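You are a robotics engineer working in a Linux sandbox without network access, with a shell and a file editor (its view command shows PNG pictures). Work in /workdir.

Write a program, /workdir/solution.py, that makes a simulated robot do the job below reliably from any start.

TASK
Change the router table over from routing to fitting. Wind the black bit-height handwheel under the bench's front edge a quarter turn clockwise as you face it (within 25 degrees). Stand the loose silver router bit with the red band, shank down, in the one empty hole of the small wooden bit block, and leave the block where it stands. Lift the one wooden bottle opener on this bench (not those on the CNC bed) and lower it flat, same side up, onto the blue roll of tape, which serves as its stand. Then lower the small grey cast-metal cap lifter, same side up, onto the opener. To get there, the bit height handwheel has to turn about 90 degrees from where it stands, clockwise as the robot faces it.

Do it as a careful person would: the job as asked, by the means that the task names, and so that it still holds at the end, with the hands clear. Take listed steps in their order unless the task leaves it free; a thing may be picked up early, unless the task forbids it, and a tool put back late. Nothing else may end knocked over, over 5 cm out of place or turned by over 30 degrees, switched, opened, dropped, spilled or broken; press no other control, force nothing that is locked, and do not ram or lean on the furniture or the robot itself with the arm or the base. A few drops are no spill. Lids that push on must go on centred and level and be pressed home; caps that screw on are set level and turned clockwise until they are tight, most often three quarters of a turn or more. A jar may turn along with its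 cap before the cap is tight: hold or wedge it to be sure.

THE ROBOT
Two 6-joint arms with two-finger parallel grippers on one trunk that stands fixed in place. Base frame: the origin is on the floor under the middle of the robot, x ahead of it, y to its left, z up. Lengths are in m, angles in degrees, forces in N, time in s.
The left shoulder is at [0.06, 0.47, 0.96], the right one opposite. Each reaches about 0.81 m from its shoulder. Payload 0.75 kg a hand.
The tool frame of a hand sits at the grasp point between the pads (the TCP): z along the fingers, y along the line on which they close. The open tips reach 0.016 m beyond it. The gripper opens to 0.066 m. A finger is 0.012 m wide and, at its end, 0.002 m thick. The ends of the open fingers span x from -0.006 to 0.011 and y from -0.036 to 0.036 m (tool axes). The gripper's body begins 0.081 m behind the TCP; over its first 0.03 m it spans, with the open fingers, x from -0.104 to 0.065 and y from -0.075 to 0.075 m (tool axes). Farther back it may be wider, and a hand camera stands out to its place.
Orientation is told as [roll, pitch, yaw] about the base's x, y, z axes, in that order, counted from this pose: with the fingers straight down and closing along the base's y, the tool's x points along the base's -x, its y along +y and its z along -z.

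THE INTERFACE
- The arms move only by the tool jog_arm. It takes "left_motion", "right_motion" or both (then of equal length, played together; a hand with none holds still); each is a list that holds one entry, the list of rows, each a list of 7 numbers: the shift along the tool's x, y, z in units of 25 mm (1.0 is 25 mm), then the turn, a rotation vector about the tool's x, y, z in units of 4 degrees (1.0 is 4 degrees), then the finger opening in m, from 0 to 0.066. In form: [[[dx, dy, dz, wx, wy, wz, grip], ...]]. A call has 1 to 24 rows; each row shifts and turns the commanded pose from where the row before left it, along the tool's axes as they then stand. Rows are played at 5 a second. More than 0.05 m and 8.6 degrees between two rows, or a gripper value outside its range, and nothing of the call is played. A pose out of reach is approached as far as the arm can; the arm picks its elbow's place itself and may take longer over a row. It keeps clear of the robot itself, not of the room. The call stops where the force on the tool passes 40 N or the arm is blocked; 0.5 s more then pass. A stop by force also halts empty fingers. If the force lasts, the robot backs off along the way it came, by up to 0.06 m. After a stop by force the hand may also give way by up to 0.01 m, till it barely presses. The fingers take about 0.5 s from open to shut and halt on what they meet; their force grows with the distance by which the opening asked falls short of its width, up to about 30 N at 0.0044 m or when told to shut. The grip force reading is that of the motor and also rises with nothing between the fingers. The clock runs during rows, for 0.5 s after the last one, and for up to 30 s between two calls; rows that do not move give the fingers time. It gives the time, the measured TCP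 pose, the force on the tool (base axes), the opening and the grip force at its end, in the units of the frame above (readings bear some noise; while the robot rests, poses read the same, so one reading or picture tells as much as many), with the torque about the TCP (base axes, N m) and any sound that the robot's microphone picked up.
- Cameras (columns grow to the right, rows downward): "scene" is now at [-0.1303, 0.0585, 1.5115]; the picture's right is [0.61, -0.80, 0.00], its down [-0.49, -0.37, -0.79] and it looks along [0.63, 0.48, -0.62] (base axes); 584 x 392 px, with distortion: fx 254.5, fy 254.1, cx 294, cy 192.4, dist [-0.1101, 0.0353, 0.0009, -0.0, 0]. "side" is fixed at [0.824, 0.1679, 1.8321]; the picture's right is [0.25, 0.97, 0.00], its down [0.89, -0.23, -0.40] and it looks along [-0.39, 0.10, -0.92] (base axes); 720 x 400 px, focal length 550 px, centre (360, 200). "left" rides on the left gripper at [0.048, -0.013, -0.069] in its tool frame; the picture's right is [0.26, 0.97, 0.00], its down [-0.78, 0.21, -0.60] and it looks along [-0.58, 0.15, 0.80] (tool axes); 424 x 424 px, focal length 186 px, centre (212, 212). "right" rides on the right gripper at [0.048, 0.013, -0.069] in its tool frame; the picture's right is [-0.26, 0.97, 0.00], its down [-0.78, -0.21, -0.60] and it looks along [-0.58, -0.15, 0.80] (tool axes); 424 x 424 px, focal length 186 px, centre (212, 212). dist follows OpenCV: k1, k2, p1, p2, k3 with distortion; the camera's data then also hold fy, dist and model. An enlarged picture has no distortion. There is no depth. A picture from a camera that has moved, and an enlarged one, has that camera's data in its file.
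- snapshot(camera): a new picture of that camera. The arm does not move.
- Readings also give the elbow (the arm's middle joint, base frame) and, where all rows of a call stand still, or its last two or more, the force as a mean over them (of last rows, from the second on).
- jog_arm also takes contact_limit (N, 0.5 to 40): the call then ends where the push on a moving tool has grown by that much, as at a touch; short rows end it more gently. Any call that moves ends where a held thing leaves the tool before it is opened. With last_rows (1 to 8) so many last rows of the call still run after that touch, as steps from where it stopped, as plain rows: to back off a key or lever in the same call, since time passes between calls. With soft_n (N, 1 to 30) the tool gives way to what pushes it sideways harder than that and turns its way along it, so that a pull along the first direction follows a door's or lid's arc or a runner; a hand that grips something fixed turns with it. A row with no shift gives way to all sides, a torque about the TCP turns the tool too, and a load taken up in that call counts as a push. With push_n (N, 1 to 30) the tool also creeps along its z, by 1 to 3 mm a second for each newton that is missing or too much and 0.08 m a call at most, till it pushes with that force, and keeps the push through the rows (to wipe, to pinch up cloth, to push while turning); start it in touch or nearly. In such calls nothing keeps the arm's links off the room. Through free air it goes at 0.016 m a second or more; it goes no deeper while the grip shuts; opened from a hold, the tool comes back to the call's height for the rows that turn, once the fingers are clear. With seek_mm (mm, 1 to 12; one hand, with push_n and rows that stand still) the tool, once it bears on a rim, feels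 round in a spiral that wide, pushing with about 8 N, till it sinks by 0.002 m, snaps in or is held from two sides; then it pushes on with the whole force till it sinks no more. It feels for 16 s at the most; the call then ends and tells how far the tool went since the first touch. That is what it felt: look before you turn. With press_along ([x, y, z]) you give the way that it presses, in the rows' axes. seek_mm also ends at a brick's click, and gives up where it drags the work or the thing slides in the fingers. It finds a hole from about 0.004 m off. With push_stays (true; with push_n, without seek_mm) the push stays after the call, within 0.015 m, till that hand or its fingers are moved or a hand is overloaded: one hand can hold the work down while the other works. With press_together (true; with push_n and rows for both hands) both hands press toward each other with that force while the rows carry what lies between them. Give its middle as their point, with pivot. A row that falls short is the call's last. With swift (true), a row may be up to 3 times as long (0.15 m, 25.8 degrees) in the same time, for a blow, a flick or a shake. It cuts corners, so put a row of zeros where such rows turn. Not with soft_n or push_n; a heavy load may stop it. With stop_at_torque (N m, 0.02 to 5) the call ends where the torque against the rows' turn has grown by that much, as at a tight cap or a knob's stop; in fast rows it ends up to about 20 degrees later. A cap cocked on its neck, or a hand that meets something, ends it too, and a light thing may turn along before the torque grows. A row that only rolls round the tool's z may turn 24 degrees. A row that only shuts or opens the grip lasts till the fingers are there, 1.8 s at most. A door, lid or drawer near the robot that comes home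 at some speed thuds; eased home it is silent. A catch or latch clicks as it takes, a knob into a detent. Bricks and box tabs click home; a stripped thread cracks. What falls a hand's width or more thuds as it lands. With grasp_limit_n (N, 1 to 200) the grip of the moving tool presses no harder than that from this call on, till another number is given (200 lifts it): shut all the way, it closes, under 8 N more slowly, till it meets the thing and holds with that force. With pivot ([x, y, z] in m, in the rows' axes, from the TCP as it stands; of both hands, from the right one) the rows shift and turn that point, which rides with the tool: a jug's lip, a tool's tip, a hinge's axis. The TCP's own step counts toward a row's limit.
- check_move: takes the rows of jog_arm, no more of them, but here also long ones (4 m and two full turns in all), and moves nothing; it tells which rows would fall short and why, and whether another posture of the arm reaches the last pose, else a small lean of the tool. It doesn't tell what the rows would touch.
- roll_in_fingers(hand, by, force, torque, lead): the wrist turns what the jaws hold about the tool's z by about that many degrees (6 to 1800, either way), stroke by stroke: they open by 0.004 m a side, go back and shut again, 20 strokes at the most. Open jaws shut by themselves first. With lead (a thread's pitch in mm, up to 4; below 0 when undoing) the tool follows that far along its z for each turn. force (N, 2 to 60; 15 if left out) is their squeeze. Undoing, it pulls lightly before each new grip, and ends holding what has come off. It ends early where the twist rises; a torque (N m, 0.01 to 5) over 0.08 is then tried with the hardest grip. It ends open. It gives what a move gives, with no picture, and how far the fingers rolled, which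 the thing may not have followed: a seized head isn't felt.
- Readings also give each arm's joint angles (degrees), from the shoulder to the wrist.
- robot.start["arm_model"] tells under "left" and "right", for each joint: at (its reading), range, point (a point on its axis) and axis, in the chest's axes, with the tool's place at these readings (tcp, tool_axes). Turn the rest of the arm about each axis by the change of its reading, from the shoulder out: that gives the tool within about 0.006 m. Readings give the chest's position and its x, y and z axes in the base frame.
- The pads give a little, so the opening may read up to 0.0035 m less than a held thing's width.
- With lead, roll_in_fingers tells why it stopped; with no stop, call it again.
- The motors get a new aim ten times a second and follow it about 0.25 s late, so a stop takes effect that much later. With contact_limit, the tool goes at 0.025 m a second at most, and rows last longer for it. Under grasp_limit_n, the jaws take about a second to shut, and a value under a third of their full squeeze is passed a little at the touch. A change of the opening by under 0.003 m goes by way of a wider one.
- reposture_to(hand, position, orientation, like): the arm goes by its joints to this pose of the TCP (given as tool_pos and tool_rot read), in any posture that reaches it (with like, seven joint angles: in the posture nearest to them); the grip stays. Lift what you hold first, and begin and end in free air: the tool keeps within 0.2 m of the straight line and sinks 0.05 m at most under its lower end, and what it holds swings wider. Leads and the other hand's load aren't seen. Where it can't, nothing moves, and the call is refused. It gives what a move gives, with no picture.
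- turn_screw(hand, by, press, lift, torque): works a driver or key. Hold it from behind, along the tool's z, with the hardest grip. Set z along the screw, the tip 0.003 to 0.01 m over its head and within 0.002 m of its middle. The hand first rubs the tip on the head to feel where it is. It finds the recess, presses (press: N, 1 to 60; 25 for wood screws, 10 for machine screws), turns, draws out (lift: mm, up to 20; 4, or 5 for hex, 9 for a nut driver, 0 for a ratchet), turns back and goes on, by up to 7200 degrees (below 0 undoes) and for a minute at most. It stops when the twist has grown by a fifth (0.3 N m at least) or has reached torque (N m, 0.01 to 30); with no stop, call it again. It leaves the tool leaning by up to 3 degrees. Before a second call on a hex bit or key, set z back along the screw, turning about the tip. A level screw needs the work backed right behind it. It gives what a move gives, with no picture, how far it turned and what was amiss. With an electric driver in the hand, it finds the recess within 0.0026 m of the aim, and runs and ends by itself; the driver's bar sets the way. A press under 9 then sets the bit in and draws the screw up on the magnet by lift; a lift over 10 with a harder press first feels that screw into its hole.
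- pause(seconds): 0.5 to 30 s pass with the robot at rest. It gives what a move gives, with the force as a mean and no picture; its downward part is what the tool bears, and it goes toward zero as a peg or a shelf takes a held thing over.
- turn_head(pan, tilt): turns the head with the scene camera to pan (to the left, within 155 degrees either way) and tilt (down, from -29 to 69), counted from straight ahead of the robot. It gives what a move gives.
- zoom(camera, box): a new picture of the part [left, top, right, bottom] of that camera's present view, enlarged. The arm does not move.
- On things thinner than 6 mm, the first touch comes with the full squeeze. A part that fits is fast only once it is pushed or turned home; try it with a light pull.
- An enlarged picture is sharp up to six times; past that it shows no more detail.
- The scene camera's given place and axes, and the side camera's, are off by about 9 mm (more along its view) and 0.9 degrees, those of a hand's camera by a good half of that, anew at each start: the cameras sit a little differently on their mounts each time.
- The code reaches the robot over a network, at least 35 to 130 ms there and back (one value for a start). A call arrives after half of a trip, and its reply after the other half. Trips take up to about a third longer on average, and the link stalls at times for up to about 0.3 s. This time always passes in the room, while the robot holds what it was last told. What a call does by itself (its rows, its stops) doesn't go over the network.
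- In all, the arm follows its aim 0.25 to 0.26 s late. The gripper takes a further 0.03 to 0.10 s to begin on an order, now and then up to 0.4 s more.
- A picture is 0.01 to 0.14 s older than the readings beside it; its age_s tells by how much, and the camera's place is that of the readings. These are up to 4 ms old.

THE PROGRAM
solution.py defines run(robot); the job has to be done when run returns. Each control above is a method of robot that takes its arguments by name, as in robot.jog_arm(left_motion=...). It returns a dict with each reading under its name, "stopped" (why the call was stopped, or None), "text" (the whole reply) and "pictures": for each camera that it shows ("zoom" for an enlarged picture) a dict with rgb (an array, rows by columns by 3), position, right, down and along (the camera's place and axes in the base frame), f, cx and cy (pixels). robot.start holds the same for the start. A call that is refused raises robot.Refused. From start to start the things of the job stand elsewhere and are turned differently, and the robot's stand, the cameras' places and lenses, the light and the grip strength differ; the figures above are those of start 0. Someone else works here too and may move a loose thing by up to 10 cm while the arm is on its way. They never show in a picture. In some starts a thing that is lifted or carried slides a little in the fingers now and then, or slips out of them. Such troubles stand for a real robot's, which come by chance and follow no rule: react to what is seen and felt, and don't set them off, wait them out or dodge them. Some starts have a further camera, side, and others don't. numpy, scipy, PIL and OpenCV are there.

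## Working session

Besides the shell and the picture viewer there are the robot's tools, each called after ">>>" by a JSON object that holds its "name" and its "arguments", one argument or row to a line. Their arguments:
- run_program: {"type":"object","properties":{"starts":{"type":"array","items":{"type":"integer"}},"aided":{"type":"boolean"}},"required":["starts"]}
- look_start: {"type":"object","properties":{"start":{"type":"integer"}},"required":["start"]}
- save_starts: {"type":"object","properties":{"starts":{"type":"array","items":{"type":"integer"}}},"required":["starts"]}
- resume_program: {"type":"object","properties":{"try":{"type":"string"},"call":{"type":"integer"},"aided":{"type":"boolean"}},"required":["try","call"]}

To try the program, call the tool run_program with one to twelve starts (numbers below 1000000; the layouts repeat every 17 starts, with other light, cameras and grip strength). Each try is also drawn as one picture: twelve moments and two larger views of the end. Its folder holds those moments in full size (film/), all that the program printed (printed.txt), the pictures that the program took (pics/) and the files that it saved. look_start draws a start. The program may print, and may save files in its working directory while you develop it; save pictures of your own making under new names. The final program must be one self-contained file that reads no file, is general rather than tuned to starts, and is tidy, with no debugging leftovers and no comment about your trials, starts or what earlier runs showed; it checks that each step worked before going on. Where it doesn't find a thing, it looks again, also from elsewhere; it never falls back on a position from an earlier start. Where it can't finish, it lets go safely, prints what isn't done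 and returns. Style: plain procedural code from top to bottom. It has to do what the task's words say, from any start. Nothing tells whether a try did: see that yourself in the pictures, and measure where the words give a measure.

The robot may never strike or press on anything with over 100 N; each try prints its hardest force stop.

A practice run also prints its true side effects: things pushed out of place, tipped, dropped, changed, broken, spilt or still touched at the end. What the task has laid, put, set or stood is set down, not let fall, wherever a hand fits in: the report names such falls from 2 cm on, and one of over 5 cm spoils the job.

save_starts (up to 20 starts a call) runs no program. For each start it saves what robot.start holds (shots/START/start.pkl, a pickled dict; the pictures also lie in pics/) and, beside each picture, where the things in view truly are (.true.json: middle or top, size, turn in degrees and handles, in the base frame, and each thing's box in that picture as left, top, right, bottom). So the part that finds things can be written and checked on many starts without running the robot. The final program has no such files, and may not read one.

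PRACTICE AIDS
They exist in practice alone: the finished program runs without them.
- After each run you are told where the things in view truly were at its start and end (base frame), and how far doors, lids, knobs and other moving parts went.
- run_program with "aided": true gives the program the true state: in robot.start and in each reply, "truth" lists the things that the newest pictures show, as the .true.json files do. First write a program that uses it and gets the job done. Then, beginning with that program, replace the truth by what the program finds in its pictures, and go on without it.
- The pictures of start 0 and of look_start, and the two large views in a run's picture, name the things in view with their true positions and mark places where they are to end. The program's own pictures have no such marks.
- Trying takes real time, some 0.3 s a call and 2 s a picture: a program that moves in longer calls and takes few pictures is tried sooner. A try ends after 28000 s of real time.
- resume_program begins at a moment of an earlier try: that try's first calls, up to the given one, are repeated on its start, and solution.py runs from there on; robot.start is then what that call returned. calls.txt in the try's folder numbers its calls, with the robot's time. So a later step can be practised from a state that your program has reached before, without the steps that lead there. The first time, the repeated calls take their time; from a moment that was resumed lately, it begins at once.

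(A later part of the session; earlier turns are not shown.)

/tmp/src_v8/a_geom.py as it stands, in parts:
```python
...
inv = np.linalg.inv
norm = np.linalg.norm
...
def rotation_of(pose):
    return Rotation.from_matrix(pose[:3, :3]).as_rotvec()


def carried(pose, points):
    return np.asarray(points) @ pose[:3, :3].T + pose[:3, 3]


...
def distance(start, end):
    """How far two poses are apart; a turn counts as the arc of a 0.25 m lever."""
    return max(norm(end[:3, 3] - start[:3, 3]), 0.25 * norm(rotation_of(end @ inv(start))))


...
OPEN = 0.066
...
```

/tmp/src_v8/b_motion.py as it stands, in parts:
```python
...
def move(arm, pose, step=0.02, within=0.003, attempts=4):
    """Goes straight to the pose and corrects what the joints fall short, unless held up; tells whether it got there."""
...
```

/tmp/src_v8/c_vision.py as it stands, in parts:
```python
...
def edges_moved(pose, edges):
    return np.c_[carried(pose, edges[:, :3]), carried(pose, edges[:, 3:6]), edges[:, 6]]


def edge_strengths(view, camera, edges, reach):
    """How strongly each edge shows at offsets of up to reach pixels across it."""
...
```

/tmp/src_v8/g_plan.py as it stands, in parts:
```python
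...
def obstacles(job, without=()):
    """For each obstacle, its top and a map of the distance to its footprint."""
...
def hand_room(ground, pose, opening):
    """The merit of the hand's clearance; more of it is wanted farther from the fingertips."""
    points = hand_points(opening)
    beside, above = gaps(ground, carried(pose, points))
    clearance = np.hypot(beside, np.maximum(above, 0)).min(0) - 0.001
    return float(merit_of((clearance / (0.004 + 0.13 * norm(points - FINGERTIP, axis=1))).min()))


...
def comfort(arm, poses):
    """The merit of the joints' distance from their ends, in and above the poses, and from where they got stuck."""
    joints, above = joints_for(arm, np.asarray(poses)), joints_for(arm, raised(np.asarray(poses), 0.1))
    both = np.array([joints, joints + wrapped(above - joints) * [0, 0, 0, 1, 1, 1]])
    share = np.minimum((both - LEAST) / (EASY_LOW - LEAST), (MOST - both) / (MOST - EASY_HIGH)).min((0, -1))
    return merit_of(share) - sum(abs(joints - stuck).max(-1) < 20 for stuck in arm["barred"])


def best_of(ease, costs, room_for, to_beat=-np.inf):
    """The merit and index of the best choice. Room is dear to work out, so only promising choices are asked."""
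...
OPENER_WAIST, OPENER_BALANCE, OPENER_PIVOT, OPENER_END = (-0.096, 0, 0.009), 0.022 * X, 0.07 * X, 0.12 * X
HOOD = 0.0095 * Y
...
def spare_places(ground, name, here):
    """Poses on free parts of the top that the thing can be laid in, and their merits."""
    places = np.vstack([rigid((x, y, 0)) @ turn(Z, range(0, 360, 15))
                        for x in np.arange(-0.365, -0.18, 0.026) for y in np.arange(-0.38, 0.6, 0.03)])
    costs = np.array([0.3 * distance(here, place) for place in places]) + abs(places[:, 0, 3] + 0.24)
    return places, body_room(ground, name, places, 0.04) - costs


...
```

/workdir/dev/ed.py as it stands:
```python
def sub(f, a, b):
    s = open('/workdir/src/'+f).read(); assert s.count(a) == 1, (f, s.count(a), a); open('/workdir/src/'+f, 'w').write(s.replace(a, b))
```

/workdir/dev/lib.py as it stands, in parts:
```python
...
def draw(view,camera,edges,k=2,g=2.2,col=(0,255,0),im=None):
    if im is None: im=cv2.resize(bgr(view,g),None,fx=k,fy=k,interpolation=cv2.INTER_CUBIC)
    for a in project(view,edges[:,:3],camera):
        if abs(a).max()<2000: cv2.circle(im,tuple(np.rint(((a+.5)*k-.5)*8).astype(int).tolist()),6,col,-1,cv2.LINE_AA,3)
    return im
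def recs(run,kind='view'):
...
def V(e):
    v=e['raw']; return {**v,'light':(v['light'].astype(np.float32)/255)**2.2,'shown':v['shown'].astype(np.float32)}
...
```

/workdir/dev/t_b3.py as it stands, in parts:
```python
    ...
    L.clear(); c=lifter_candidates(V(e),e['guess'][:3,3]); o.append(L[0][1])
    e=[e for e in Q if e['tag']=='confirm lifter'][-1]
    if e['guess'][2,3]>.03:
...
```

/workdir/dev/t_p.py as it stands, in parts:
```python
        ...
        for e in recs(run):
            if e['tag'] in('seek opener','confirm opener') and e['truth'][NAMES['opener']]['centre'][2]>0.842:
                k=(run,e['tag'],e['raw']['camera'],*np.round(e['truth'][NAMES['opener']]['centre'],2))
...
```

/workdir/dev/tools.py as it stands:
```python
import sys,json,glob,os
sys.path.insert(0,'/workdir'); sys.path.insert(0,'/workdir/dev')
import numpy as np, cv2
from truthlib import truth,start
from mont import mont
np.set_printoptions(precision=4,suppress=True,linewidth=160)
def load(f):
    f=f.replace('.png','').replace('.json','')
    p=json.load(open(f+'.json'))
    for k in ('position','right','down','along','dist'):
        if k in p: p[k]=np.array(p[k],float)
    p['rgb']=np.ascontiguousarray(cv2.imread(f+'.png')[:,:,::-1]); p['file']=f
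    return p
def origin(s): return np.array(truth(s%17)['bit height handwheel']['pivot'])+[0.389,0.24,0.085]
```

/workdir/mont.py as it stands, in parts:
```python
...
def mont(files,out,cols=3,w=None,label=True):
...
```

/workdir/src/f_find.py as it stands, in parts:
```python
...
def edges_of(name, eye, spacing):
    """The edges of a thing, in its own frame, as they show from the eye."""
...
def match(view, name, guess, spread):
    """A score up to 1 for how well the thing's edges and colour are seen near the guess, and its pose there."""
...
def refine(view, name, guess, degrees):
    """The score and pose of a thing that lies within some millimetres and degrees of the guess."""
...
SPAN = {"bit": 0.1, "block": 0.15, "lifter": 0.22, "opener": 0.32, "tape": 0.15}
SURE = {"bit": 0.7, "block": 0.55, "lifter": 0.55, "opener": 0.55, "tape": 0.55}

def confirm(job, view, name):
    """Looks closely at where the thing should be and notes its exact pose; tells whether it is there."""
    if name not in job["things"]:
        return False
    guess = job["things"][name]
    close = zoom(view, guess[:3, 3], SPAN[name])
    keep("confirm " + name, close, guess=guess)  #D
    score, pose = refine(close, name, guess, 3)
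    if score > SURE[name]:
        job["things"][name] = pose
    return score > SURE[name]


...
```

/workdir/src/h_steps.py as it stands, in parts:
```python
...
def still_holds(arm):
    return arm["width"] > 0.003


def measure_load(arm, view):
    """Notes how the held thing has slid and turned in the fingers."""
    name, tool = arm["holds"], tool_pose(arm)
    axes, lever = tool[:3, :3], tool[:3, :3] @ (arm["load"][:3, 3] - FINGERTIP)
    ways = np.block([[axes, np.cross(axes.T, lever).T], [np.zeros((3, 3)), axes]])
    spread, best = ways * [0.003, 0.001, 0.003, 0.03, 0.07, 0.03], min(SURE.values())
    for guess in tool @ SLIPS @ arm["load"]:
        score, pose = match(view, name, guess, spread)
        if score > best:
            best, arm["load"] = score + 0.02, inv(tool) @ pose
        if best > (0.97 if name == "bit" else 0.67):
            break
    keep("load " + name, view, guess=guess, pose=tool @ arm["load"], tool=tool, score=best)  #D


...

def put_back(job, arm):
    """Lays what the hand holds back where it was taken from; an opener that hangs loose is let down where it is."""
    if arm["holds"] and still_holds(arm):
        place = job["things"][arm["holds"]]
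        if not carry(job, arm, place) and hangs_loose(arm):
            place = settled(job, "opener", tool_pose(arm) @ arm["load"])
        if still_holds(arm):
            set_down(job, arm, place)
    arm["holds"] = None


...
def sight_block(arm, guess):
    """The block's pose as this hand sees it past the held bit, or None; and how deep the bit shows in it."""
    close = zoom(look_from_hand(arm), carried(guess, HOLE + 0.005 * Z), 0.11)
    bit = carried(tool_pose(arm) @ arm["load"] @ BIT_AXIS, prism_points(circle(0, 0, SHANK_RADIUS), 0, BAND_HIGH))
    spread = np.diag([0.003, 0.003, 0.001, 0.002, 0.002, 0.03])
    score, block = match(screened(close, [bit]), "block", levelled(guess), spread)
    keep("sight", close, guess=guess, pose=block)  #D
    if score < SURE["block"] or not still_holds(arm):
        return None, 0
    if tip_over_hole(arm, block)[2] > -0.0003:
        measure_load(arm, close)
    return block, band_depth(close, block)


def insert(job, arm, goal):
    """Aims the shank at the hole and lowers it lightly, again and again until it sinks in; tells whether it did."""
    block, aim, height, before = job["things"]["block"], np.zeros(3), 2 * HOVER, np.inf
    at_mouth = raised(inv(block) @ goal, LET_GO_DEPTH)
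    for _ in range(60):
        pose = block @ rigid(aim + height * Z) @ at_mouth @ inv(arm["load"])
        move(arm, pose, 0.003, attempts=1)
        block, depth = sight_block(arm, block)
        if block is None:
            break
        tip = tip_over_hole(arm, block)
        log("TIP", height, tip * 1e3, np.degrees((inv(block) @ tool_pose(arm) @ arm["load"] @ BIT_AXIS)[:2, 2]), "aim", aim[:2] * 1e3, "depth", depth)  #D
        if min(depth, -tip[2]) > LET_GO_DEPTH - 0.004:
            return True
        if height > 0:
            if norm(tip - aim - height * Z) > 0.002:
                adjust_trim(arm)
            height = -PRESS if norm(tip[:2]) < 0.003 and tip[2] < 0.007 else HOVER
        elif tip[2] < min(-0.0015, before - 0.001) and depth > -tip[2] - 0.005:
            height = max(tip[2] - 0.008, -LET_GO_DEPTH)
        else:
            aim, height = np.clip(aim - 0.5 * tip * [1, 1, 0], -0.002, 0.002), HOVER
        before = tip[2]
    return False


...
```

```bash
cd /workdir/dev; cat > /tmp/p1.py <<'E'
from ed import sub
sub('h_steps.py','''@ at_mouth @ inv(arm["load"])
        move(arm, pose, 0.003, attempts=1)
''','''@ at_mouth @ inv(arm["load"])
        if comfort(arm, pose) == -np.inf:
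            break
        move(arm, pose, 0.003, attempts=1)
''')
sub('h_steps.py','''def put_back(job, arm):
    """Lays what the hand holds back where it was taken from; an opener that hangs loose is let down where it is."""
    if arm["holds"] and still_holds(arm):
        place = job["things"][arm["holds"]]
''','''def home_of(job, arm):
    """Where the held thing was taken from, or a free place if it has slid so that the hand cannot lay it there."""
    name, hold = arm["holds"], inv(arm["load"])
    home, ground = job["things"][name], obstacles(job, [name])
    if name == "opener" or comfort(arm, home @ hold) > 0:
        return home
    places, merits = spare_places(ground, name, home)
    _, index = best_of(comfort(arm, places @ hold), -merits, lambda k: hand_room(ground, places[k] @ hold, OPEN))
    return places[index] if index else home


def put_back(job, arm):
    """Lays what the hand holds back on the bench; an opener that hangs loose is let down where it is."""
    if arm["holds"] and still_holds(arm):
        place = home_of(job, arm)
''')
E
python3 - < /tmp/p1.py; cd ..; grep -v "match \(tape\|opener\|block\|lifter\)\|candidate" runs/037_start3400/log.txt | cut -c1-200 | sed -n 20,95p
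```

```text
  47   70.1   refine bit 0.8948 35.04 [ 0.2253 -0.2152] 4.5 0
  47   70.1 things {'tape': (-0.1841, 0.2645, 0.0, -2), 'opener': (-0.3251, 0.3296, 0.0, -90), 'block': (-0.2552, -0.02, 0.0, -90), 'lifter': (-0.2913, 0.1264, 0.0, 103), 'bit': (-0.3033, 0.0625, 0.0,
  47   70.1 PLAN bit carry 0.3393 left (0, 0, -10, 0) [-0.365  0.04   0.   ] 60 [1.   0.73 0.95]
  50   82.8   move left [-0.2784  0.0711  0.0629] miss [-1.2672 -1.1946  0.117 ] [0. 0. 0.]
  52   83.9   look left 110 0.9633 [-0.9356 -0.1078  0.2066] [-0.2712  0.1323  0.0206]
  53   83.9   refine bit 0.5461 32.0 [0.1626 0.1932] 4.5 0
  61   92.2   peak 0.7258 [-0.3005  0.063 ]
  62   92.2   refine bit 0.9125 35.2 [-3.0499 -0.213 ] 4.5 0.1344
  62   92.2 things {'tape': (-0.1841, 0.2645, 0.0, -2), 'opener': (-0.3252, 0.3297, 0.0, -90), 'block': (-0.2552, -0.02, 0.0, -90), 'lifter': (-0.2912, 0.1266, 0.0, 102), 'bit': (-0.3035, 0.0628, 0.0,
  67   92.2   refine bit 0.8943 35.2 [ 0.1773 -0.1763] 4.5 0
  67   92.2 things {'tape': (-0.1841, 0.2645, 0.0, -3), 'opener': (-0.3251, 0.3296, 0.0, -90), 'block': (-0.2552, -0.02, 0.0, -90), 'lifter': (-0.2913, 0.1264, 0.0, 103), 'bit': (-0.3034, 0.0626, 0.0,
  67   92.2 PLAN bit carry 0.3393 left (0, 0, -10, 0) [-0.365  0.04   0.   ] 60 [1.   0.73 0.95]
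  70  105.2   move left [-0.2784  0.0712  0.0629] miss [-0.7187 -0.4711  2.6092] [0. 0. 0.]
  72  106.3   look left 108 0.9903 [-0.0687  0.3111 -0.2759] [ 0.0336 -0.0044 -0.0093]
  73  106.3   refine bit 0.5749 32.16 [0.2181 0.1621] 5.0 0
  81  114.7   peak 0.7194 [-0.3005  0.063 ]
  82  114.7   refine bit 0.9119 35.04 [-3.036  -0.2005] 4.5 0.149
  82  114.7 things {'tape': (-0.1841, 0.2645, 0.0, -3), 'opener': (-0.3252, 0.3297, 0.0, -90), 'block': (-0.2552, -0.02, 0.0, -90), 'lifter': (-0.2912, 0.1267, 0.0, 102), 'bit': (-0.3035, 0.0628, 0.0,
  87  114.7   refine bit 0.9007 35.52 [ 0.1764 -0.1909] 4.5 0
  87  114.7 things {'tape': (-0.1841, 0.2645, 0.0, -2), 'opener': (-0.3251, 0.3296, 0.0, -90), 'block': (-0.2552, -0.02, 0.0, -90), 'lifter': (-0.2913, 0.1264, 0.0, 103), 'bit': (-0.3033, 0.0626, 0.0,
  87  114.7 PLAN bit carry 0.3384 left (0, 0, -10, 0) [-0.365  0.04   0.   ] 60 [1.   0.73 0.95]
  90  127.8   move left [-0.2784  0.0712  0.0629] miss [-1.3921 -0.1684  0.7352] [0. 0. 0.]
  92  128.9   look left 110 0.9811 [-0.0855  0.211   0.3873] [-0.018  -0.0245  0.0113]
  93  128.9   refine bit 0.5657 32.32 [0.1212 0.277 ] 4.0 0
 101  137.2   peak 0.72 [-0.3005  0.063 ]
 102  137.2   refine bit 0.9147 34.56 [-3.036  -0.2068] 4.5 0.138
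 102  137.2 things {'tape': (-0.1841, 0.2645, 0.0, -3), 'opener': (-0.3252, 0.3297, 0.0, -90), 'block': (-0.2552, -0.02, 0.0, -90), 'lifter': (-0.2912, 0.1266, 0.0, 102), 'bit': (-0.3035, 0.0628, 0.0,
 107  137.2   refine bit 0.8929 35.68 [ 0.1751 -0.1658] 4.5 0
 107  137.2 things {'tape': (-0.1841, 0.2645, 0.0, -3), 'opener': (-0.3251, 0.3296, 0.0, -90), 'block': (-0.2552, -0.02, 0.0, -90), 'lifter': (-0.2913, 0.1264, 0.0, 103), 'bit': (-0.3033, 0.0626, 0.0,
 107  137.2 PLAN bit carry 0.3332 left (0, 0, -10, 0) [-0.365  0.04   0.   ] 60 [1.   0.73 0.95]
 110  150.4   move left [-0.2784  0.0712  0.0629] miss [-0.3898  0.9298  1.3226] [0. 0. 0.]
 112  151.5   look left 110 0.9808 [ 0.028  -0.1006 -0.2697] [-0.0515  0.0033 -0.0208]
 113  151.5   refine bit 0.6599 32.0 [0.151  0.1885] 4.5 0
 121  160.1   peak 0.7371 [-0.3005  0.063 ]
 122  160.1   refine bit 0.9055 35.52 [-3.0809 -0.1908] 4.5 0.1293
 122  160.1 things {'tape': (-0.1841, 0.2645, 0.0, -3), 'opener': (-0.3251, 0.3297, 0.0, -90), 'block': (-0.2552, -0.02, 0.0, -90), 'lifter': (-0.2912, 0.1266, 0.0, 102), 'bit': (-0.3036, 0.0628, 0.0,
 127  160.1   refine bit 0.889 35.84 [ 0.1455 -0.2213] 4.5 0
 127  160.1 things {'tape': (-0.1841, 0.2645, 0.0, -2), 'opener': (-0.3251, 0.3296, 0.0, -90), 'block': (-0.2552, -0.02, 0.0, -90), 'lifter': (-0.2915, 0.1264, 0.0, 103), 'bit': (-0.3034, 0.0626, 0.0,
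 127  160.1 PLAN bit carry 0.3326 left (0, 0, -10, 0) [-0.365  0.04   0.   ] 60 [1.   0.73 0.95]
 130  173.3   move left [-0.2785  0.0712  0.0629] miss [-1.3817 -0.1246  0.2133] [0. 0. 0.]
 132  174.4   look left 108 0.981 [ 0.1122 -0.0481 -0.1102] [ 0.0005 -0.0046 -0.0443]
 133  174.4   refine bit 0.5289 32.48 [0.2039 0.3223] 4.0 0
 141  182.6   peak 0.7279 [-0.3005  0.063 ]
 142  182.6   refine bit 0.8986 35.2 [-3.0499 -0.213 ] 4.5 0.1534
 142  182.6 things {'tape': (-0.1841, 0.2645, 0.0, -2), 'opener': (-0.3252, 0.3297, 0.0, -90), 'block': (-0.2552, -0.02, 0.0, -90), 'lifter': (-0.2914, 0.1265, 0.0, 102), 'bit': (-0.3035, 0.0628, 0.0,
 147  182.6   refine bit 0.8953 35.68 [ 0.1858 -0.1945] 4.5 0
 147  182.6 things {'tape': (-0.1841, 0.2645, 0.0, -2), 'opener': (-0.3251, 0.3296, 0.0, -90), 'block': (-0.2552, -0.02, 0.0, -90), 'lifter': (-0.2913, 0.1264, 0.0, 103), 'bit': (-0.3033, 0.0626, 0.0,
 147  182.6 PLAN bit carry 0.3348 left (0, 0, -10, 0) [-0.365  0.04   0.   ] 60 [1.   0.73 0.95]
 150  195.5   move left [-0.2784  0.0712  0.0629] miss [-0.1436  0.2258  1.224 ] [0. 0. 0.]
 152  196.6   look left 108 0.9808 [-0.052   0.0068  0.1365] [-0.0188  0.0104  0.0492]
 153  196.6   refine bit 0.6459 32.16 [0.1368 0.2969] 4.5 0
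 161  205.0   peak 0.7136 [-0.3005  0.063 ]
 162  205.0   refine bit 0.9127 35.2 [-3.0372 -0.1985] 4.5 0.1365
 162  205.0 things {'tape': (-0.1841, 0.2645, 0.0, -2), 'opener': (-0.3251, 0.3297, 0.0, -90), 'block': (-0.2552, -0.02, 0.0, -90), 'lifter': (-0.2912, 0.1266, 0.0, 102), 'bit': (-0.3035, 0.0628, 0.0,
 167  205.0   refine bit 0.8935 34.56 [ 0.1827 -0.1611] 4.5 0
 167  205.0 things {'tape': (-0.1841, 0.2645, 0.0, -2), 'opener': (-0.3251, 0.3296, 0.0, -90), 'block': (-0.2552, -0.02, 0.0, -90), 'lifter': (-0.2915, 0.1264, 0.0, 103), 'bit': (-0.3033, 0.0626, 0.0,
 167  205.0 PLAN bit carry 0.3342 left (0, 0, -10, 0) [-0.365  0.04   0.   ] 60 [1.   0.73 0.95]
 170  218.1   move left [-0.2784  0.0712  0.0629] miss [-1.5048  0.0771  0.4473] [0. 0. 0.]
 172  219.2   look left 109 0.9904 [0.0803 0.0426 0.0277] [ 0.0154  0.0068 -0.055 ]
 173  219.2   refine bit 0.5856 31.84 [0.1185 0.1585] 5.0 0
 181  227.5   peak 0.7215 [-0.3005  0.064 ]
 182  227.5   refine bit 0.903 34.56 [-3.0656 -1.292 ] 4.5 0.1395
 182  227.5 things {'tape': (-0.1841, 0.2645, 0.0, -2), 'opener': (-0.3252, 0.3297, 0.0, -90), 'block': (-0.2552, -0.02, 0.0, -90), 'lifter': (-0.2914, 0.1265, 0.0, 102), 'bit': (-0.3035, 0.0627, 0.0,
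 187  227.5   refine bit 0.8911 35.04 [ 0.1423 -0.1397] 4.5 0
 187  227.5 things {'tape': (-0.1841, 0.2645, 0.0, -2), 'opener': (-0.3251, 0.3296, 0.0, -90), 'block': (-0.2552, -0.02, 0.0, -90), 'lifter': (-0.2913, 0.1264, 0.0, 103), 'bit': (-0.3034, 0.0626, 0.0,
 187  227.5 PLAN bit carry 0.3343 left (0, 0, -10, 0) [-0.365  0.04   0.   ] 60 [1.   0.73 0.95]
 190  240.9   move left [-0.2785  0.0712  0.0629] miss [ 0.7465 -1.0821  1.1836] [0. 0. 0.]
 192  242.0   look left 108 0.9714 [-0.3414 -0.0787 -0.0901] [0.0185 0.032  0.019 ]
 193  242.0   refine bit 0.7317 32.8 [0.2065 0.3238] 5.0 0
 194  244.6   move left [-0.278   0.0674  0.0319] miss [-0.579   0.0653  2.076 ] [0. 0. 0.]
 195  246.8   move left [-0.278   0.0674  0.0179] miss [-1.0225  0.2383  1.646 ] [0. 0. 0.]
 196  248.6   move left [-0.278   0.0674  0.0179] miss [ 0.0764 -0.2629  1.4815] [-0.0287  0.2853 -0.3653]
 197  250.4   move left [-0.278   0.0674  0.0179] miss [ 0.3815 -0.1619  1.3775] [-0.0411  0.3271 -0.2964]
 198  251.8 gripped bit 0.0084 31.9
 199  253.8   move left [-0.2771  0.0671  0.0342] miss [-0.4443  0.2193 -2.5913] [-0.0411  0.3271 -0.2964]
 201  254.9   look left 69 0.7077 [0.0442 0.1221 0.0949] [ 0.0248 -0.0679  0.0065]
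```

```bash
cd /workdir; cat > dev/cb.py <<'E'
from lib import *
ims=[]; S={}
for d in sorted(glob.glob('runs/02[3-9]*')+glob.glob('runs/03[7-9]*')):
  for e in recs(d[5:]):
    if e['tag'].startswith('confirm'):
        n=e['tag'].split()[1]; v=V(e); hand=v['camera']!='scene'
        if not hand and n!='bit': continue
        s,p=refine(v,n,e['guess'],3); S.setdefault((n,hand),[]).append(s)
        if n=='bit' and 0<s<.78 and not (d.endswith('3400') and 60<e['call']<200):
            im=draw(v,v['pose'],edges_moved(p,edges_of('bit',carried(inv(p),v['pose'][:3,3]),0.004)),k=1); h,w=im.shape[:2]; im=cv2.resize(im[:,w//2-h//2:w//2+h//2],(400,400))
            cv2.putText(im,e['run']+' %d %.2f %.1f'%(e['call'],s,distance(p,e['guess'])*1e3),(5,15),0,0.5,(0,0,255),1); ims.append(im)
for k,s in S.items(): print(k,len(s),np.histogram(s,[-1,.001,.3,.4,.5,.6,.7,.8,.9,1.01])[0])
print(len(ims)); mont(ims[:20],'v/a.png',5,360)
E
OMP_NUM_THREADS=1 python3 dev/cb.py
```

```text
('bit', False) 199 [16  4  0  0  1 21 32 68 57]
('bit', True) 107 [ 0  0  0  0  5  2  3 29 68]
('opener', True) 96 [ 0  9  1  1  2 21 54  8  0]
('lifter', True) 57 [ 0  0  4  1  6 19 10 14  3]
41
```

View /workdir/v/a.png

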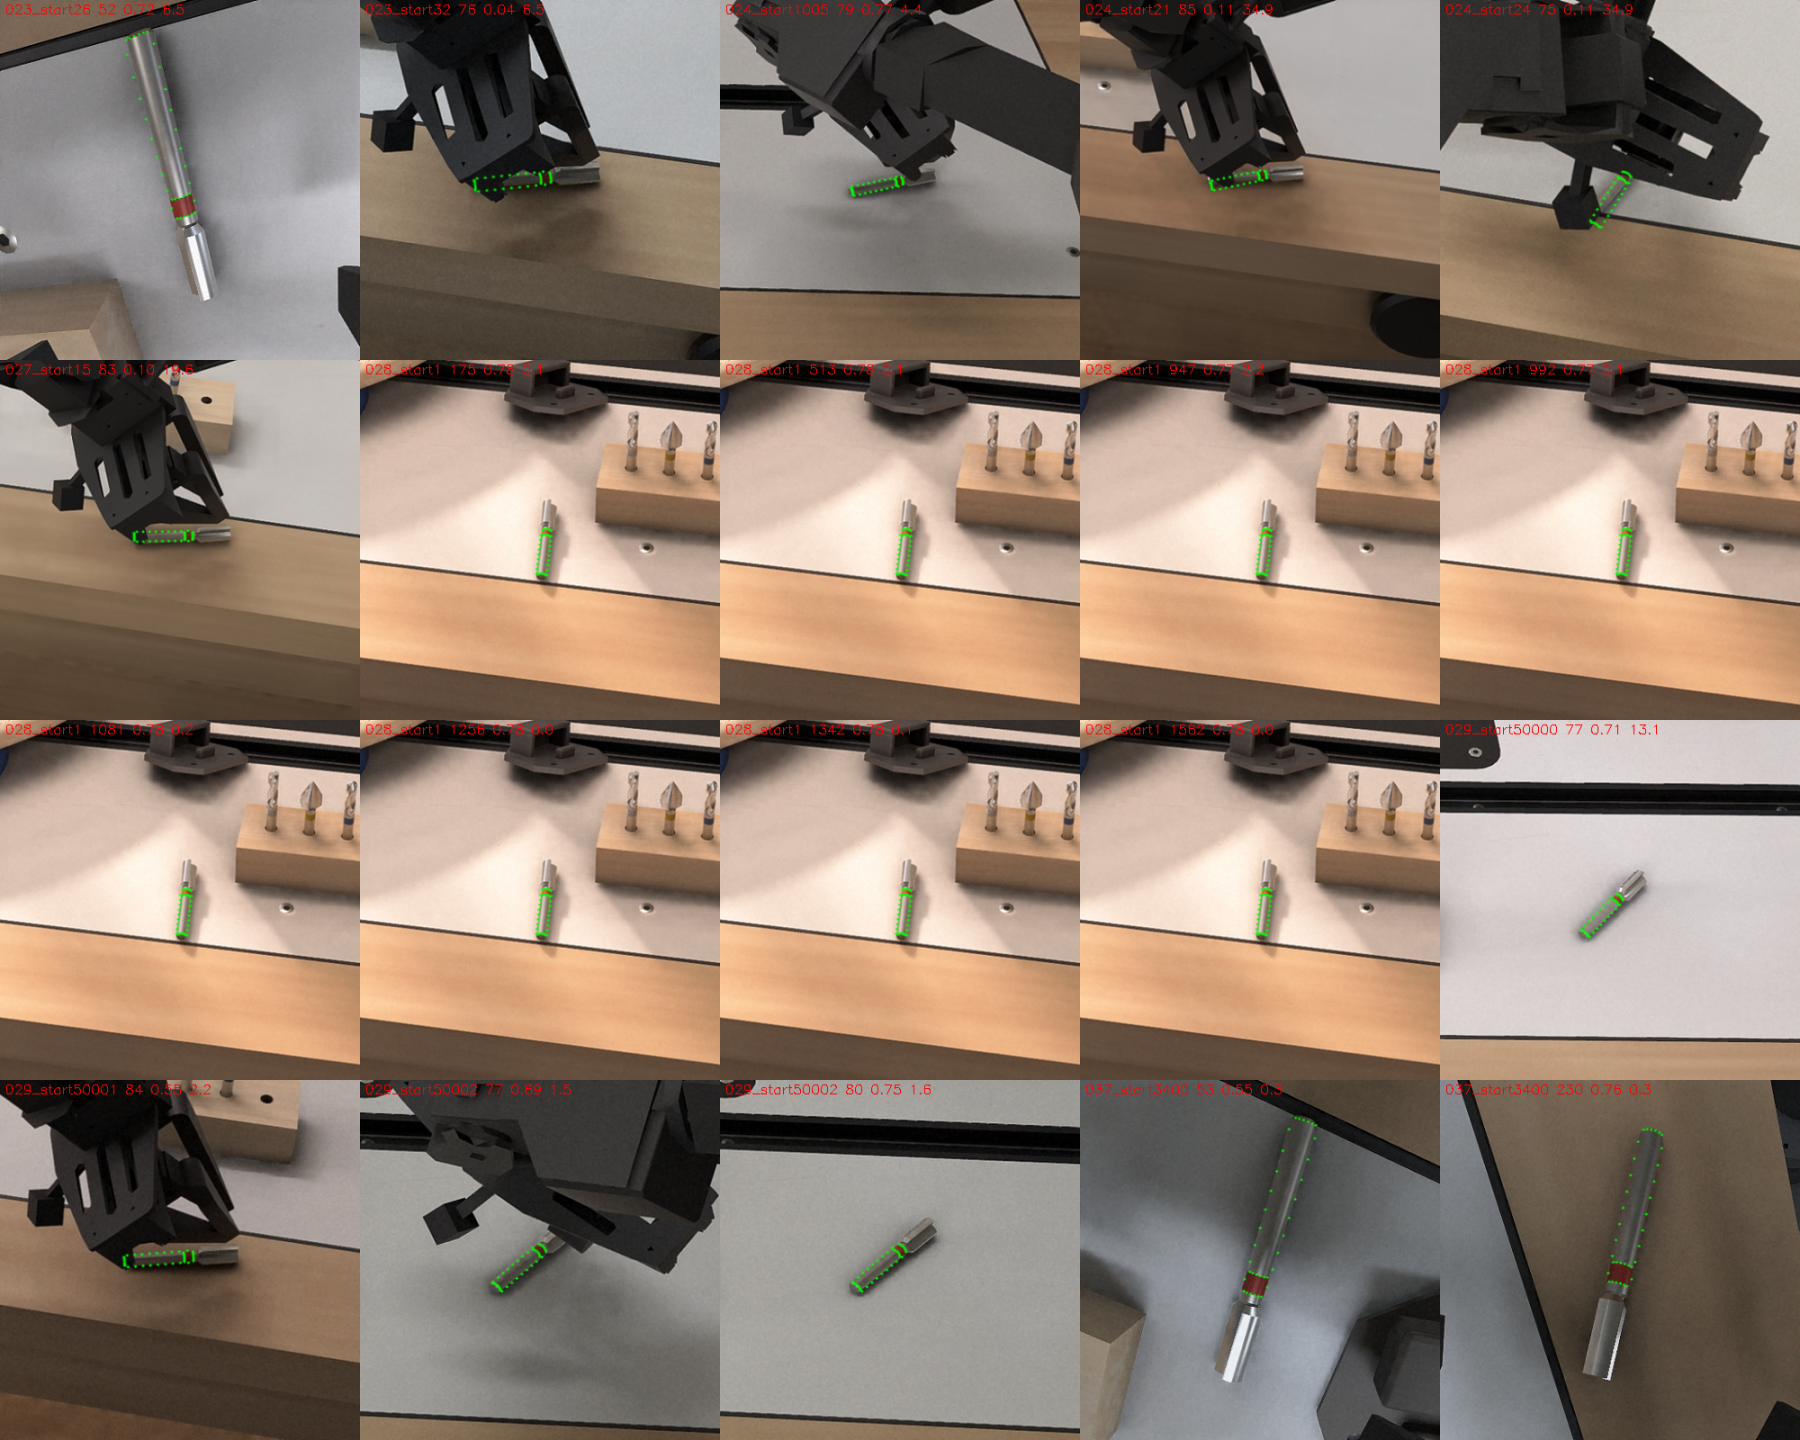

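```bash
cd /workdir; cat > dev/cb2.py <<'E'
from lib import *
if not os.path.exists('/tmp/cb.pkl'):
    out=[]
    for d in sorted(glob.glob('runs/02[3-9]*')+glob.glob('runs/03[7-9]*')):
        out+=[e for e in recs(d[5:]) if e['tag'] in('confirm opener','confirm lifter') and e['raw']['camera']!='scene']
    pickle.dump(out,open('/tmp/cb.pkl','wb'))
ims=[]; S={}
for e in pickle.load(open('/tmp/cb.pkl','rb')):
    n=e['tag'].split()[1]; v=V(e); s,p=refine(v,n,e['guess'],3); S.setdefault(n,[]).append(s)
    if float(sys.argv[1])<s<float(sys.argv[2]):
        eye=carried(inv(p),v['pose'][:3,3]); E=edges_moved(p,edges_of(n,eye,5*norm(eye)/v['f']))
        st=edge_strengths(v,v['pose'],E,2)[2]; h=st[:,1:-1]; ok=((h>=st[:,:-2])&(h>st[:,2:])&(h>.02))[:,1:-1].any(1); vis=np.isfinite(st[:,4])
        im=draw(v,v['pose'],E[ok],k=1); im=draw(v,v['pose'],E[~ok&vis],k=1,col=(0,0,255),im=im)
        cv2.putText(im,e['run']+' %d %.2f %.1f'%(e['call'],s,distance(p,e['guess'])*1e3),(5,15),0,0.5,(0,255,255),1); ims.append((s,im))
for k,s in S.items(): print(k,len(s),np.histogram(s,[-1,.001,.3,.4,.5,.6,.7,.8,.9,1.01])[0])
ims.sort(key=lambda a:a[0]); print(len(ims)); mont([i for _,i in ims[:16]],'v/a.png',4,450)
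E
OMP_NUM_THREADS=1 python3 dev/cb2.py .33 .61
```

```text
opener 96 [ 0  9  1  1  2 21 54  8  0]
lifter 57 [ 0  0  4  1  6 19 10 14  3]
16
```

View /workdir/v/a.png

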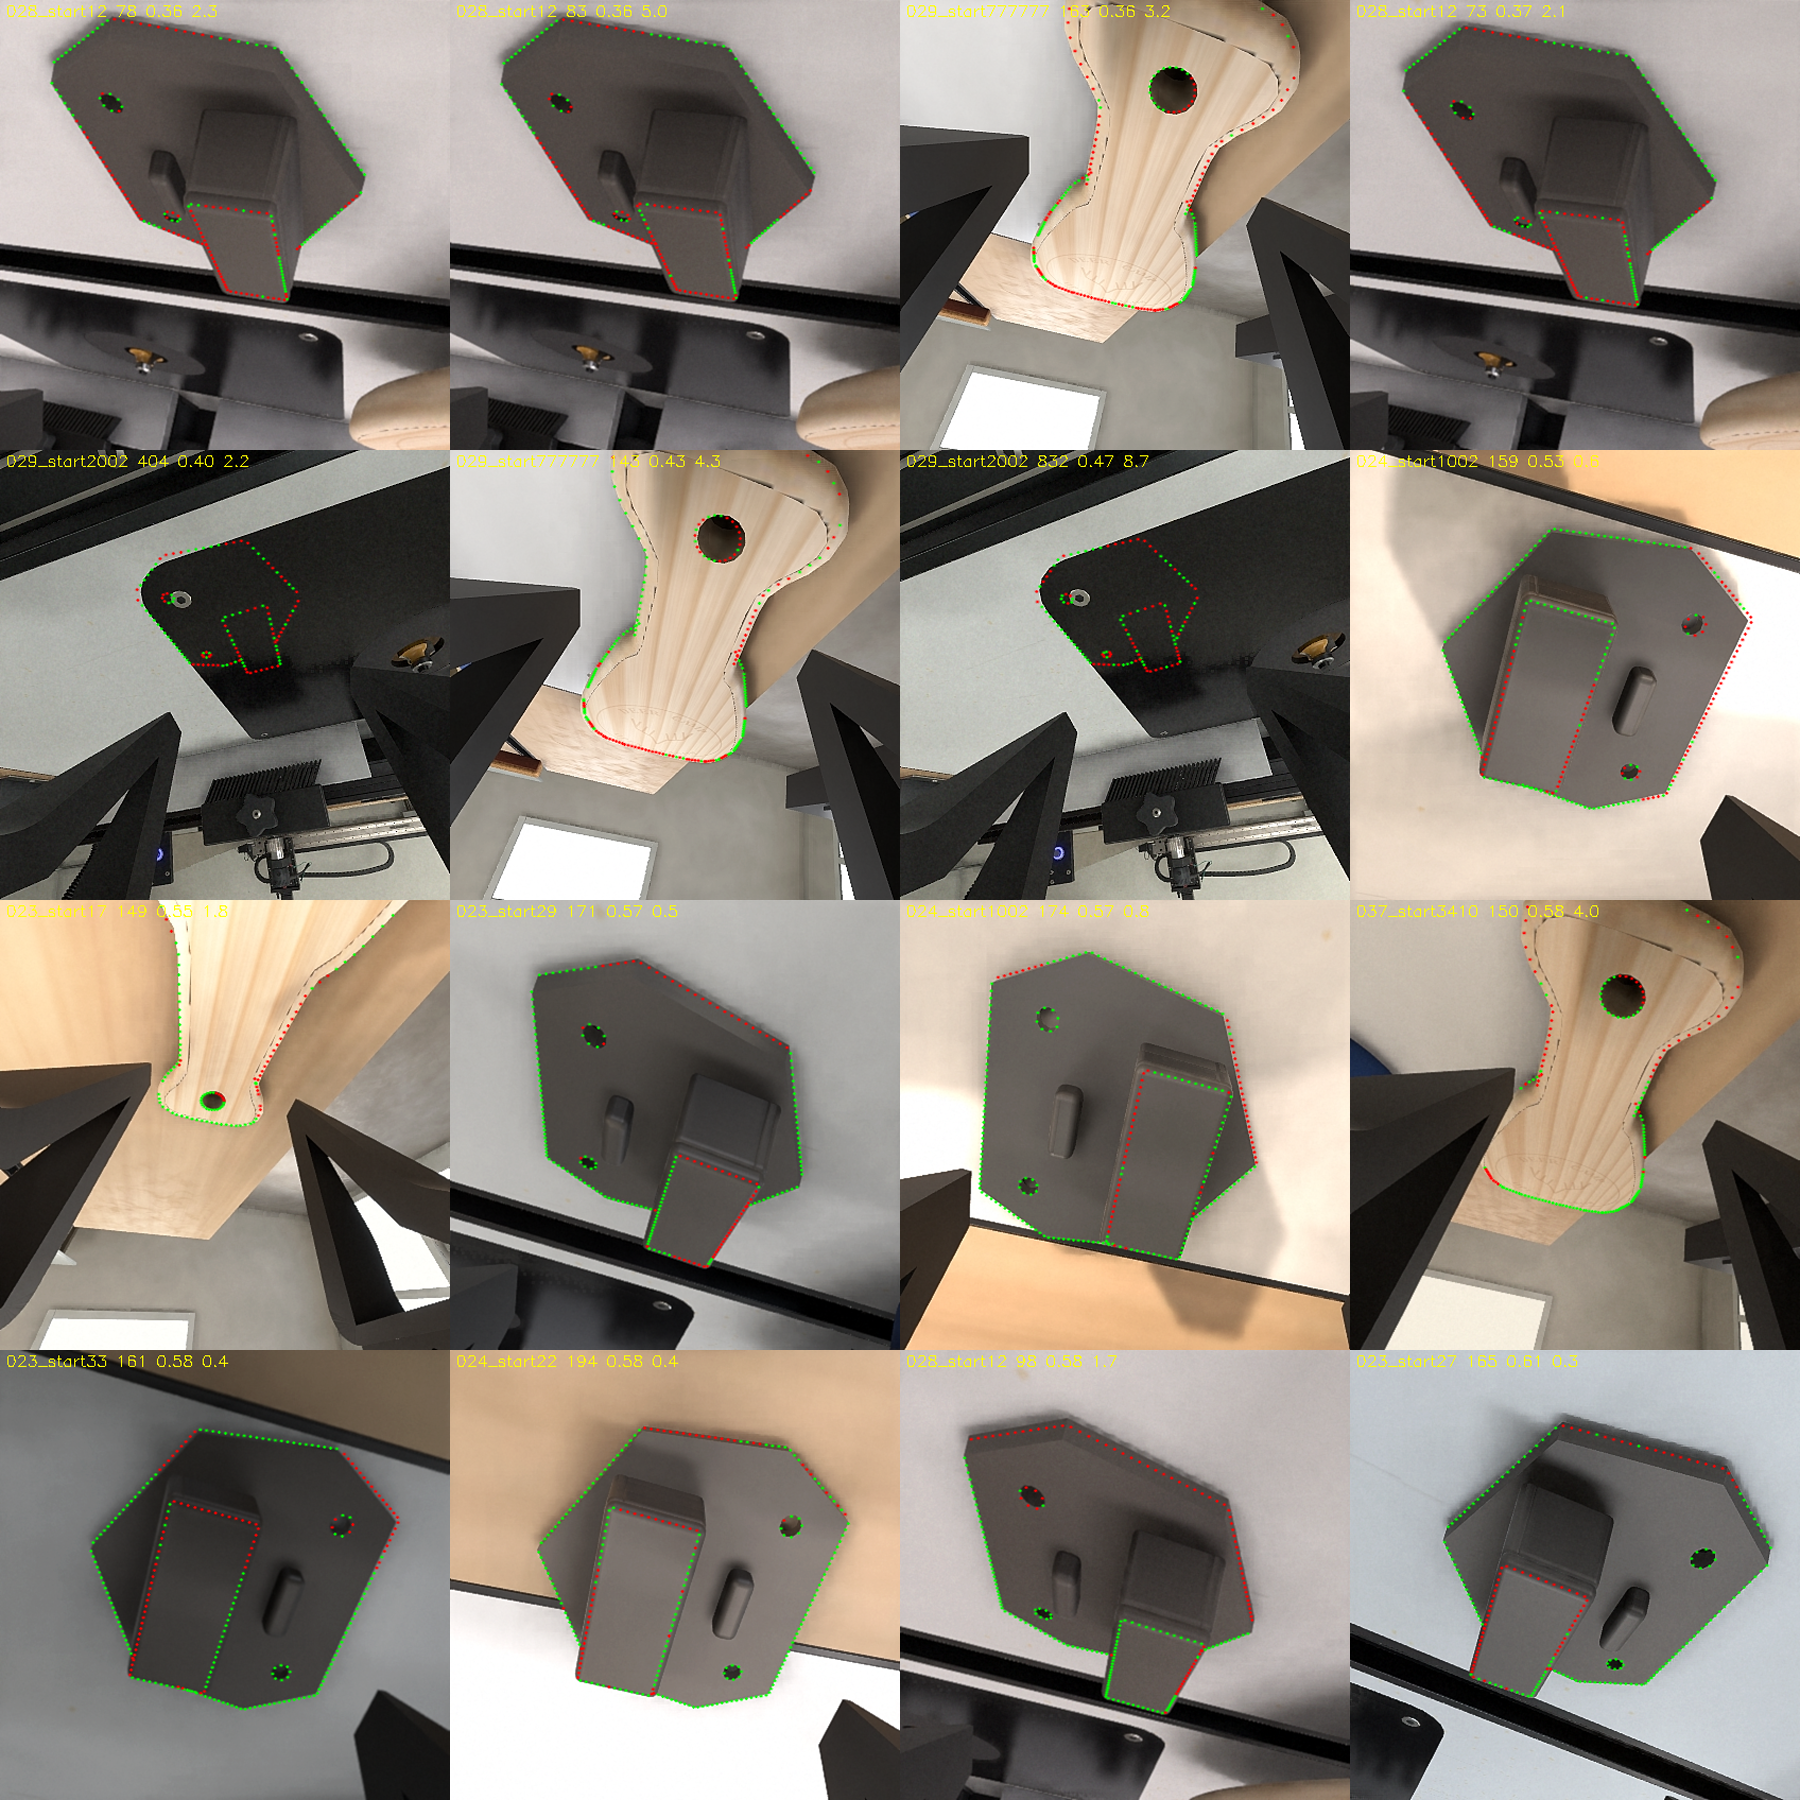

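```bash
cd /workdir; cat > dev/cb3.py <<'E'
from lib import *
S={}
for e in pickle.load(open('/tmp/cb.pkl','rb')):
    n=e['tag'].split()[1]; v=V(e); s,p=refine(v,n,e['guess'],3)
    row=[s]
    for sp in ([.003,.003,.0015,0,0,.05],[.003,.003,.0015,.008,.008,.05]):
        s2,p2=match(v,n,e['guess'],np.diag(sp)); row+=[s2,norm((p2-p)[:2,3])*1e3,(p2-p)[2,3]*1e3]
    S.setdefault(n,[]).append(row)
for n,r in S.items():
    r=np.array(r); r=r[np.argsort(r[:,0])]; print(n); print(r[:18].round(2)); print(np.percentile(r[r[:,0]>.55],[0,5,50,95,100],axis=0).round(2))
E
OMP_NUM_THREADS=1 python3 dev/cb3.py
```

```text
opener
[[ 0.13  0.17  0.95  0.89  0.21  5.32  6.92]
 [ 0.16  0.14  0.82  0.55  0.13  0.9   0.36]
 [ 0.18  0.17  1.17  1.44  0.2   1.9   0.04]
 [ 0.19  0.21  0.11  0.2   0.2   0.44 -0.43]
 [ 0.2   0.21  1.42  1.03  0.22  0.47  0.63]
 [ 0.21  0.18  0.55  0.56  0.2   2.72  5.86]
 [ 0.24  0.24  0.12  0.37  0.22  3.41 -2.33]
 [ 0.24  0.26  1.45 -1.47  0.25  1.95 -1.07]
 [ 0.24  0.24  1.74  3.59  0.26  2.15  3.9 ]
 [ 0.36  0.97  2.18  3.36  0.98  2.47  3.46]
 [ 0.43  0.94  2.26  3.24  0.97  2.66  3.41]
 [ 0.55  0.84  2.86  2.86  0.85  2.84  2.69]
 [ 0.58  0.88  1.98  2.02  0.95  2.71  2.48]
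 [ 0.62  0.68  0.64 -1.47  0.94  0.71 -0.19]
 [ 0.63  0.71  1.78  1.56  0.89  2.45  1.48]
 [ 0.63  0.74  1.58  1.45  0.92  2.16  1.36]
 [ 0.65  0.85  0.75  1.11  0.96  1.64  1.9 ]
 [ 0.65  0.93  1.88  2.99  0.93  1.87  2.8 ]]
[[ 0.55  0.63  0.03 -1.47  0.76  0.36 -0.19]
 [ 0.63  0.66  0.1   0.09  0.89  0.78  0.94]
 [ 0.74  0.76  0.46  0.93  0.96  1.54  1.61]
 [ 0.82  0.93  1.74  2.02  0.98  2.04  2.44]
 [ 0.89  0.95  2.86  3.02  0.99  2.84  2.87]]
lifter
[[ 0.36  0.65  1.39  1.08  0.7   2.17  1.38]
 [ 0.36  0.62  1.35  0.96  0.72  2.07  1.23]
 [ 0.37  0.68  1.38  1.02  0.69  2.22  1.33]
 [ 0.4   0.4   1.3  -1.2   0.41  1.13 -1.07]
 [ 0.47  0.47  0.08  0.02  0.48  0.15 -0.19]
 [ 0.53  0.67  0.25 -1.    0.89  0.18 -0.49]
 [ 0.57  0.68  1.12  0.85  0.71  0.09 -0.01]
 [ 0.57  0.79  0.34 -0.86  0.85  0.37 -0.71]
 [ 0.58  0.68  0.47 -0.85  0.68  0.29 -0.98]
 [ 0.58  0.6   0.12  0.18  0.71  0.06  0.27]
 [ 0.58  0.69  1.62  0.83  0.7   1.7   0.91]
 [ 0.61  0.65  0.38  0.43  0.86  0.74  0.46]
 [ 0.62  0.75  0.08 -0.62  0.78  0.01 -0.58]
 [ 0.62  0.64  0.28 -0.53  0.76  0.32 -0.24]
 [ 0.62  0.71  1.65  1.52  0.71  1.19  0.9 ]
 [ 0.63  0.54  2.86  1.8   0.65  1.7   0.81]
 [ 0.63  0.67  0.11  0.23  0.75  0.21 -0.42]
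 [ 0.64  0.66  1.14  0.72  0.73  0.19 -0.1 ]]
[[ 0.57  0.54  0.   -0.86  0.65  0.01 -0.98]
 [ 0.58  0.62  0.02 -0.63  0.69  0.03 -0.58]
 [ 0.7   0.73  0.16  0.18  0.85  0.27  0.05]
 [ 0.91  0.91  1.71  1.11  0.95  1.65  0.91]
 [ 0.94  0.99  3.    1.8   0.98  3.13  1.41]]
```

```bash
cd /workdir; cat > dev/cb4.py <<'E'
from lib import *
S={}
for e in pickle.load(open('/tmp/cb.pkl','rb')):
    n=e['tag'].split()[1]; v=V(e); g=e['guess']; s,p=refine(v,n,g,3)
    s2,p2=match(v,n,g,np.diag([.003,.003,.0015,.008,.008,.05])); w=OPENER_WAIST if n=='opener' else HOOD
    eye=carried(inv(g),v['pose'][:3,3])
    if s2>.6: S.setdefault((n,eye[0]<-.1),[]).append(np.r_[carried(inv(g)@p,w)-w,carried(inv(g)@p2,w)-w,np.degrees(rotation_of(inv(g)@p2))/1e3]*1e3)
for n,r in S.items(): print(n,len(r),np.median(r,0).round(2),np.std(r,0).round(2))
E
OMP_NUM_THREADS=1 python3 dev/cb4.py
```

```text
('opener', np.False_) 5 [-0.2   0.05  0.    1.38  0.4   2.85 -0.15  0.09  0.  ] [0.64 0.65 0.   0.31 0.37 0.43 0.03 0.16 0.07]
('opener', np.True_) 82 [ 0.28 -0.15  0.   -1.1  -0.02  2.53 -0.03  0.56  0.15] [0.74 0.98 0.   0.6  0.56 0.57 0.15 0.1  0.1 ]
('lifter', np.False_) 46 [-0.12 -0.21  0.   -0.02 -0.2   0.15  0.46  0.4  -0.06] [0.83 0.46 0.   0.85 0.5  0.5  0.66 0.51 0.3 ]
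('lifter', np.True_) 9 [ 0.18  0.19  0.   -0.72  0.3   1.    0.26 -0.88  0.26] [0.49 0.28 0.   1.19 0.35 0.75 0.49 0.43 0.52]
```

```bash
cd /workdir/dev; cat > /tmp/p1.py <<'E'
from ed import sub
sub('f_find.py','''SURE = {"bit": 0.7, "block": 0.55, "lifter": 0.55, "opener": 0.55, "tape": 0.55}''','SURE = 0.55')
sub('f_find.py','''    score, pose = refine(close, name, guess, 3)
''','''    score, pose = refine(close, name, guess, 3)
    if view["camera"] != "scene":
        # From so near, even a small error in the hand's height or lean would spoil the match.
        score = max(score, match(close, name, pose, np.diag([0.002, 0.002, 0.0015, 0.008, 0.008, 0.02]))[0])
''')
sub('h_steps.py','min(SURE.values())','SURE')
E
python3 - < /tmp/p1.py; cd ..; sed -i 's/SURE\[name\]/SURE/g; s/SURE\["block"\]/SURE/g' src/*.py; grep -n "SURE" src/*.py; grep -h " mount " runs/02[3-9]*/log.txt runs/03*/log.txt | awk '{print $5}' | sort -n | awk '{a[NR]=$1} END{for(i=1;i<=12;i++) printf "%s ", a[i]; print "... median", a[int(NR/2)], NR}'; grep -h " wheel -\?[0-9]* [01]" runs/02[3-9]*/log.txt runs/03*/log.txt | grep -v plan| awk '{print $5, $4}' | sort -n | head -12 | tr '\n' ';'; grep " mount " runs/02[3-9]*/log.txt runs/03*/log.txt | sort -k6 -n | head -8
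```

```text
src/f_find.py:265:SURE = 0.55
src/f_find.py:279:    if score > SURE:
src/f_find.py:281:    return score > SURE
src/f_find.py:307:    best, close, place = SURE, None, None
src/f_find.py:318:    return best > SURE
src/h_steps.py:34:    spread, best = ways * [0.003, 0.001, 0.003, 0.03, 0.07, 0.03], SURE
src/h_steps.py:367:    if score < SURE or not still_holds(arm):
0.3798 0.5458 0.6 0.6796 0.6812 0.6858 0.6935 0.7215 0.7266 0.7289 0.7302 0.739 ... median 0.8173 127
0.8004 92;0.8023 92;0.8033 94;0.8283 94;0.8285 90;0.8462 90;0.8734 94;0.878 94;0.8826 0;0.8979 94;0.8997 0;0.903 94;runs/024_start21/log.txt:  51   83.1 mount left 0.3798 [-0.0141 -0.0012  0.0029  0.0028  0.0022  0.0096]
runs/023_start26/log.txt:  23   28.9 mount right 0.5458 [-0.006  -0.0038  0.0092 -0.003   0.0098  0.0011]
runs/037_start3409/log.txt:  26   28.3 mount right 0.6
runs/034_start9/log.txt:  34   32.1 mount right 0.6796
runs/023_start29/log.txt:  25   33.7 mount right 0.6812 [-0.0012  0.0074  0.0032 -0.0052 -0.0128  0.0049]
runs/024_start24/log.txt:  49   82.5 mount left 0.6858 [-0.0009 -0.0071  0.0047 -0.0129 -0.0093 -0.0042]
runs/028_start1/log.txt: 110  151.8 mount right 0.6935
runs/029_start50001/log.txt:  53   85.8 mount left 0.7215
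```

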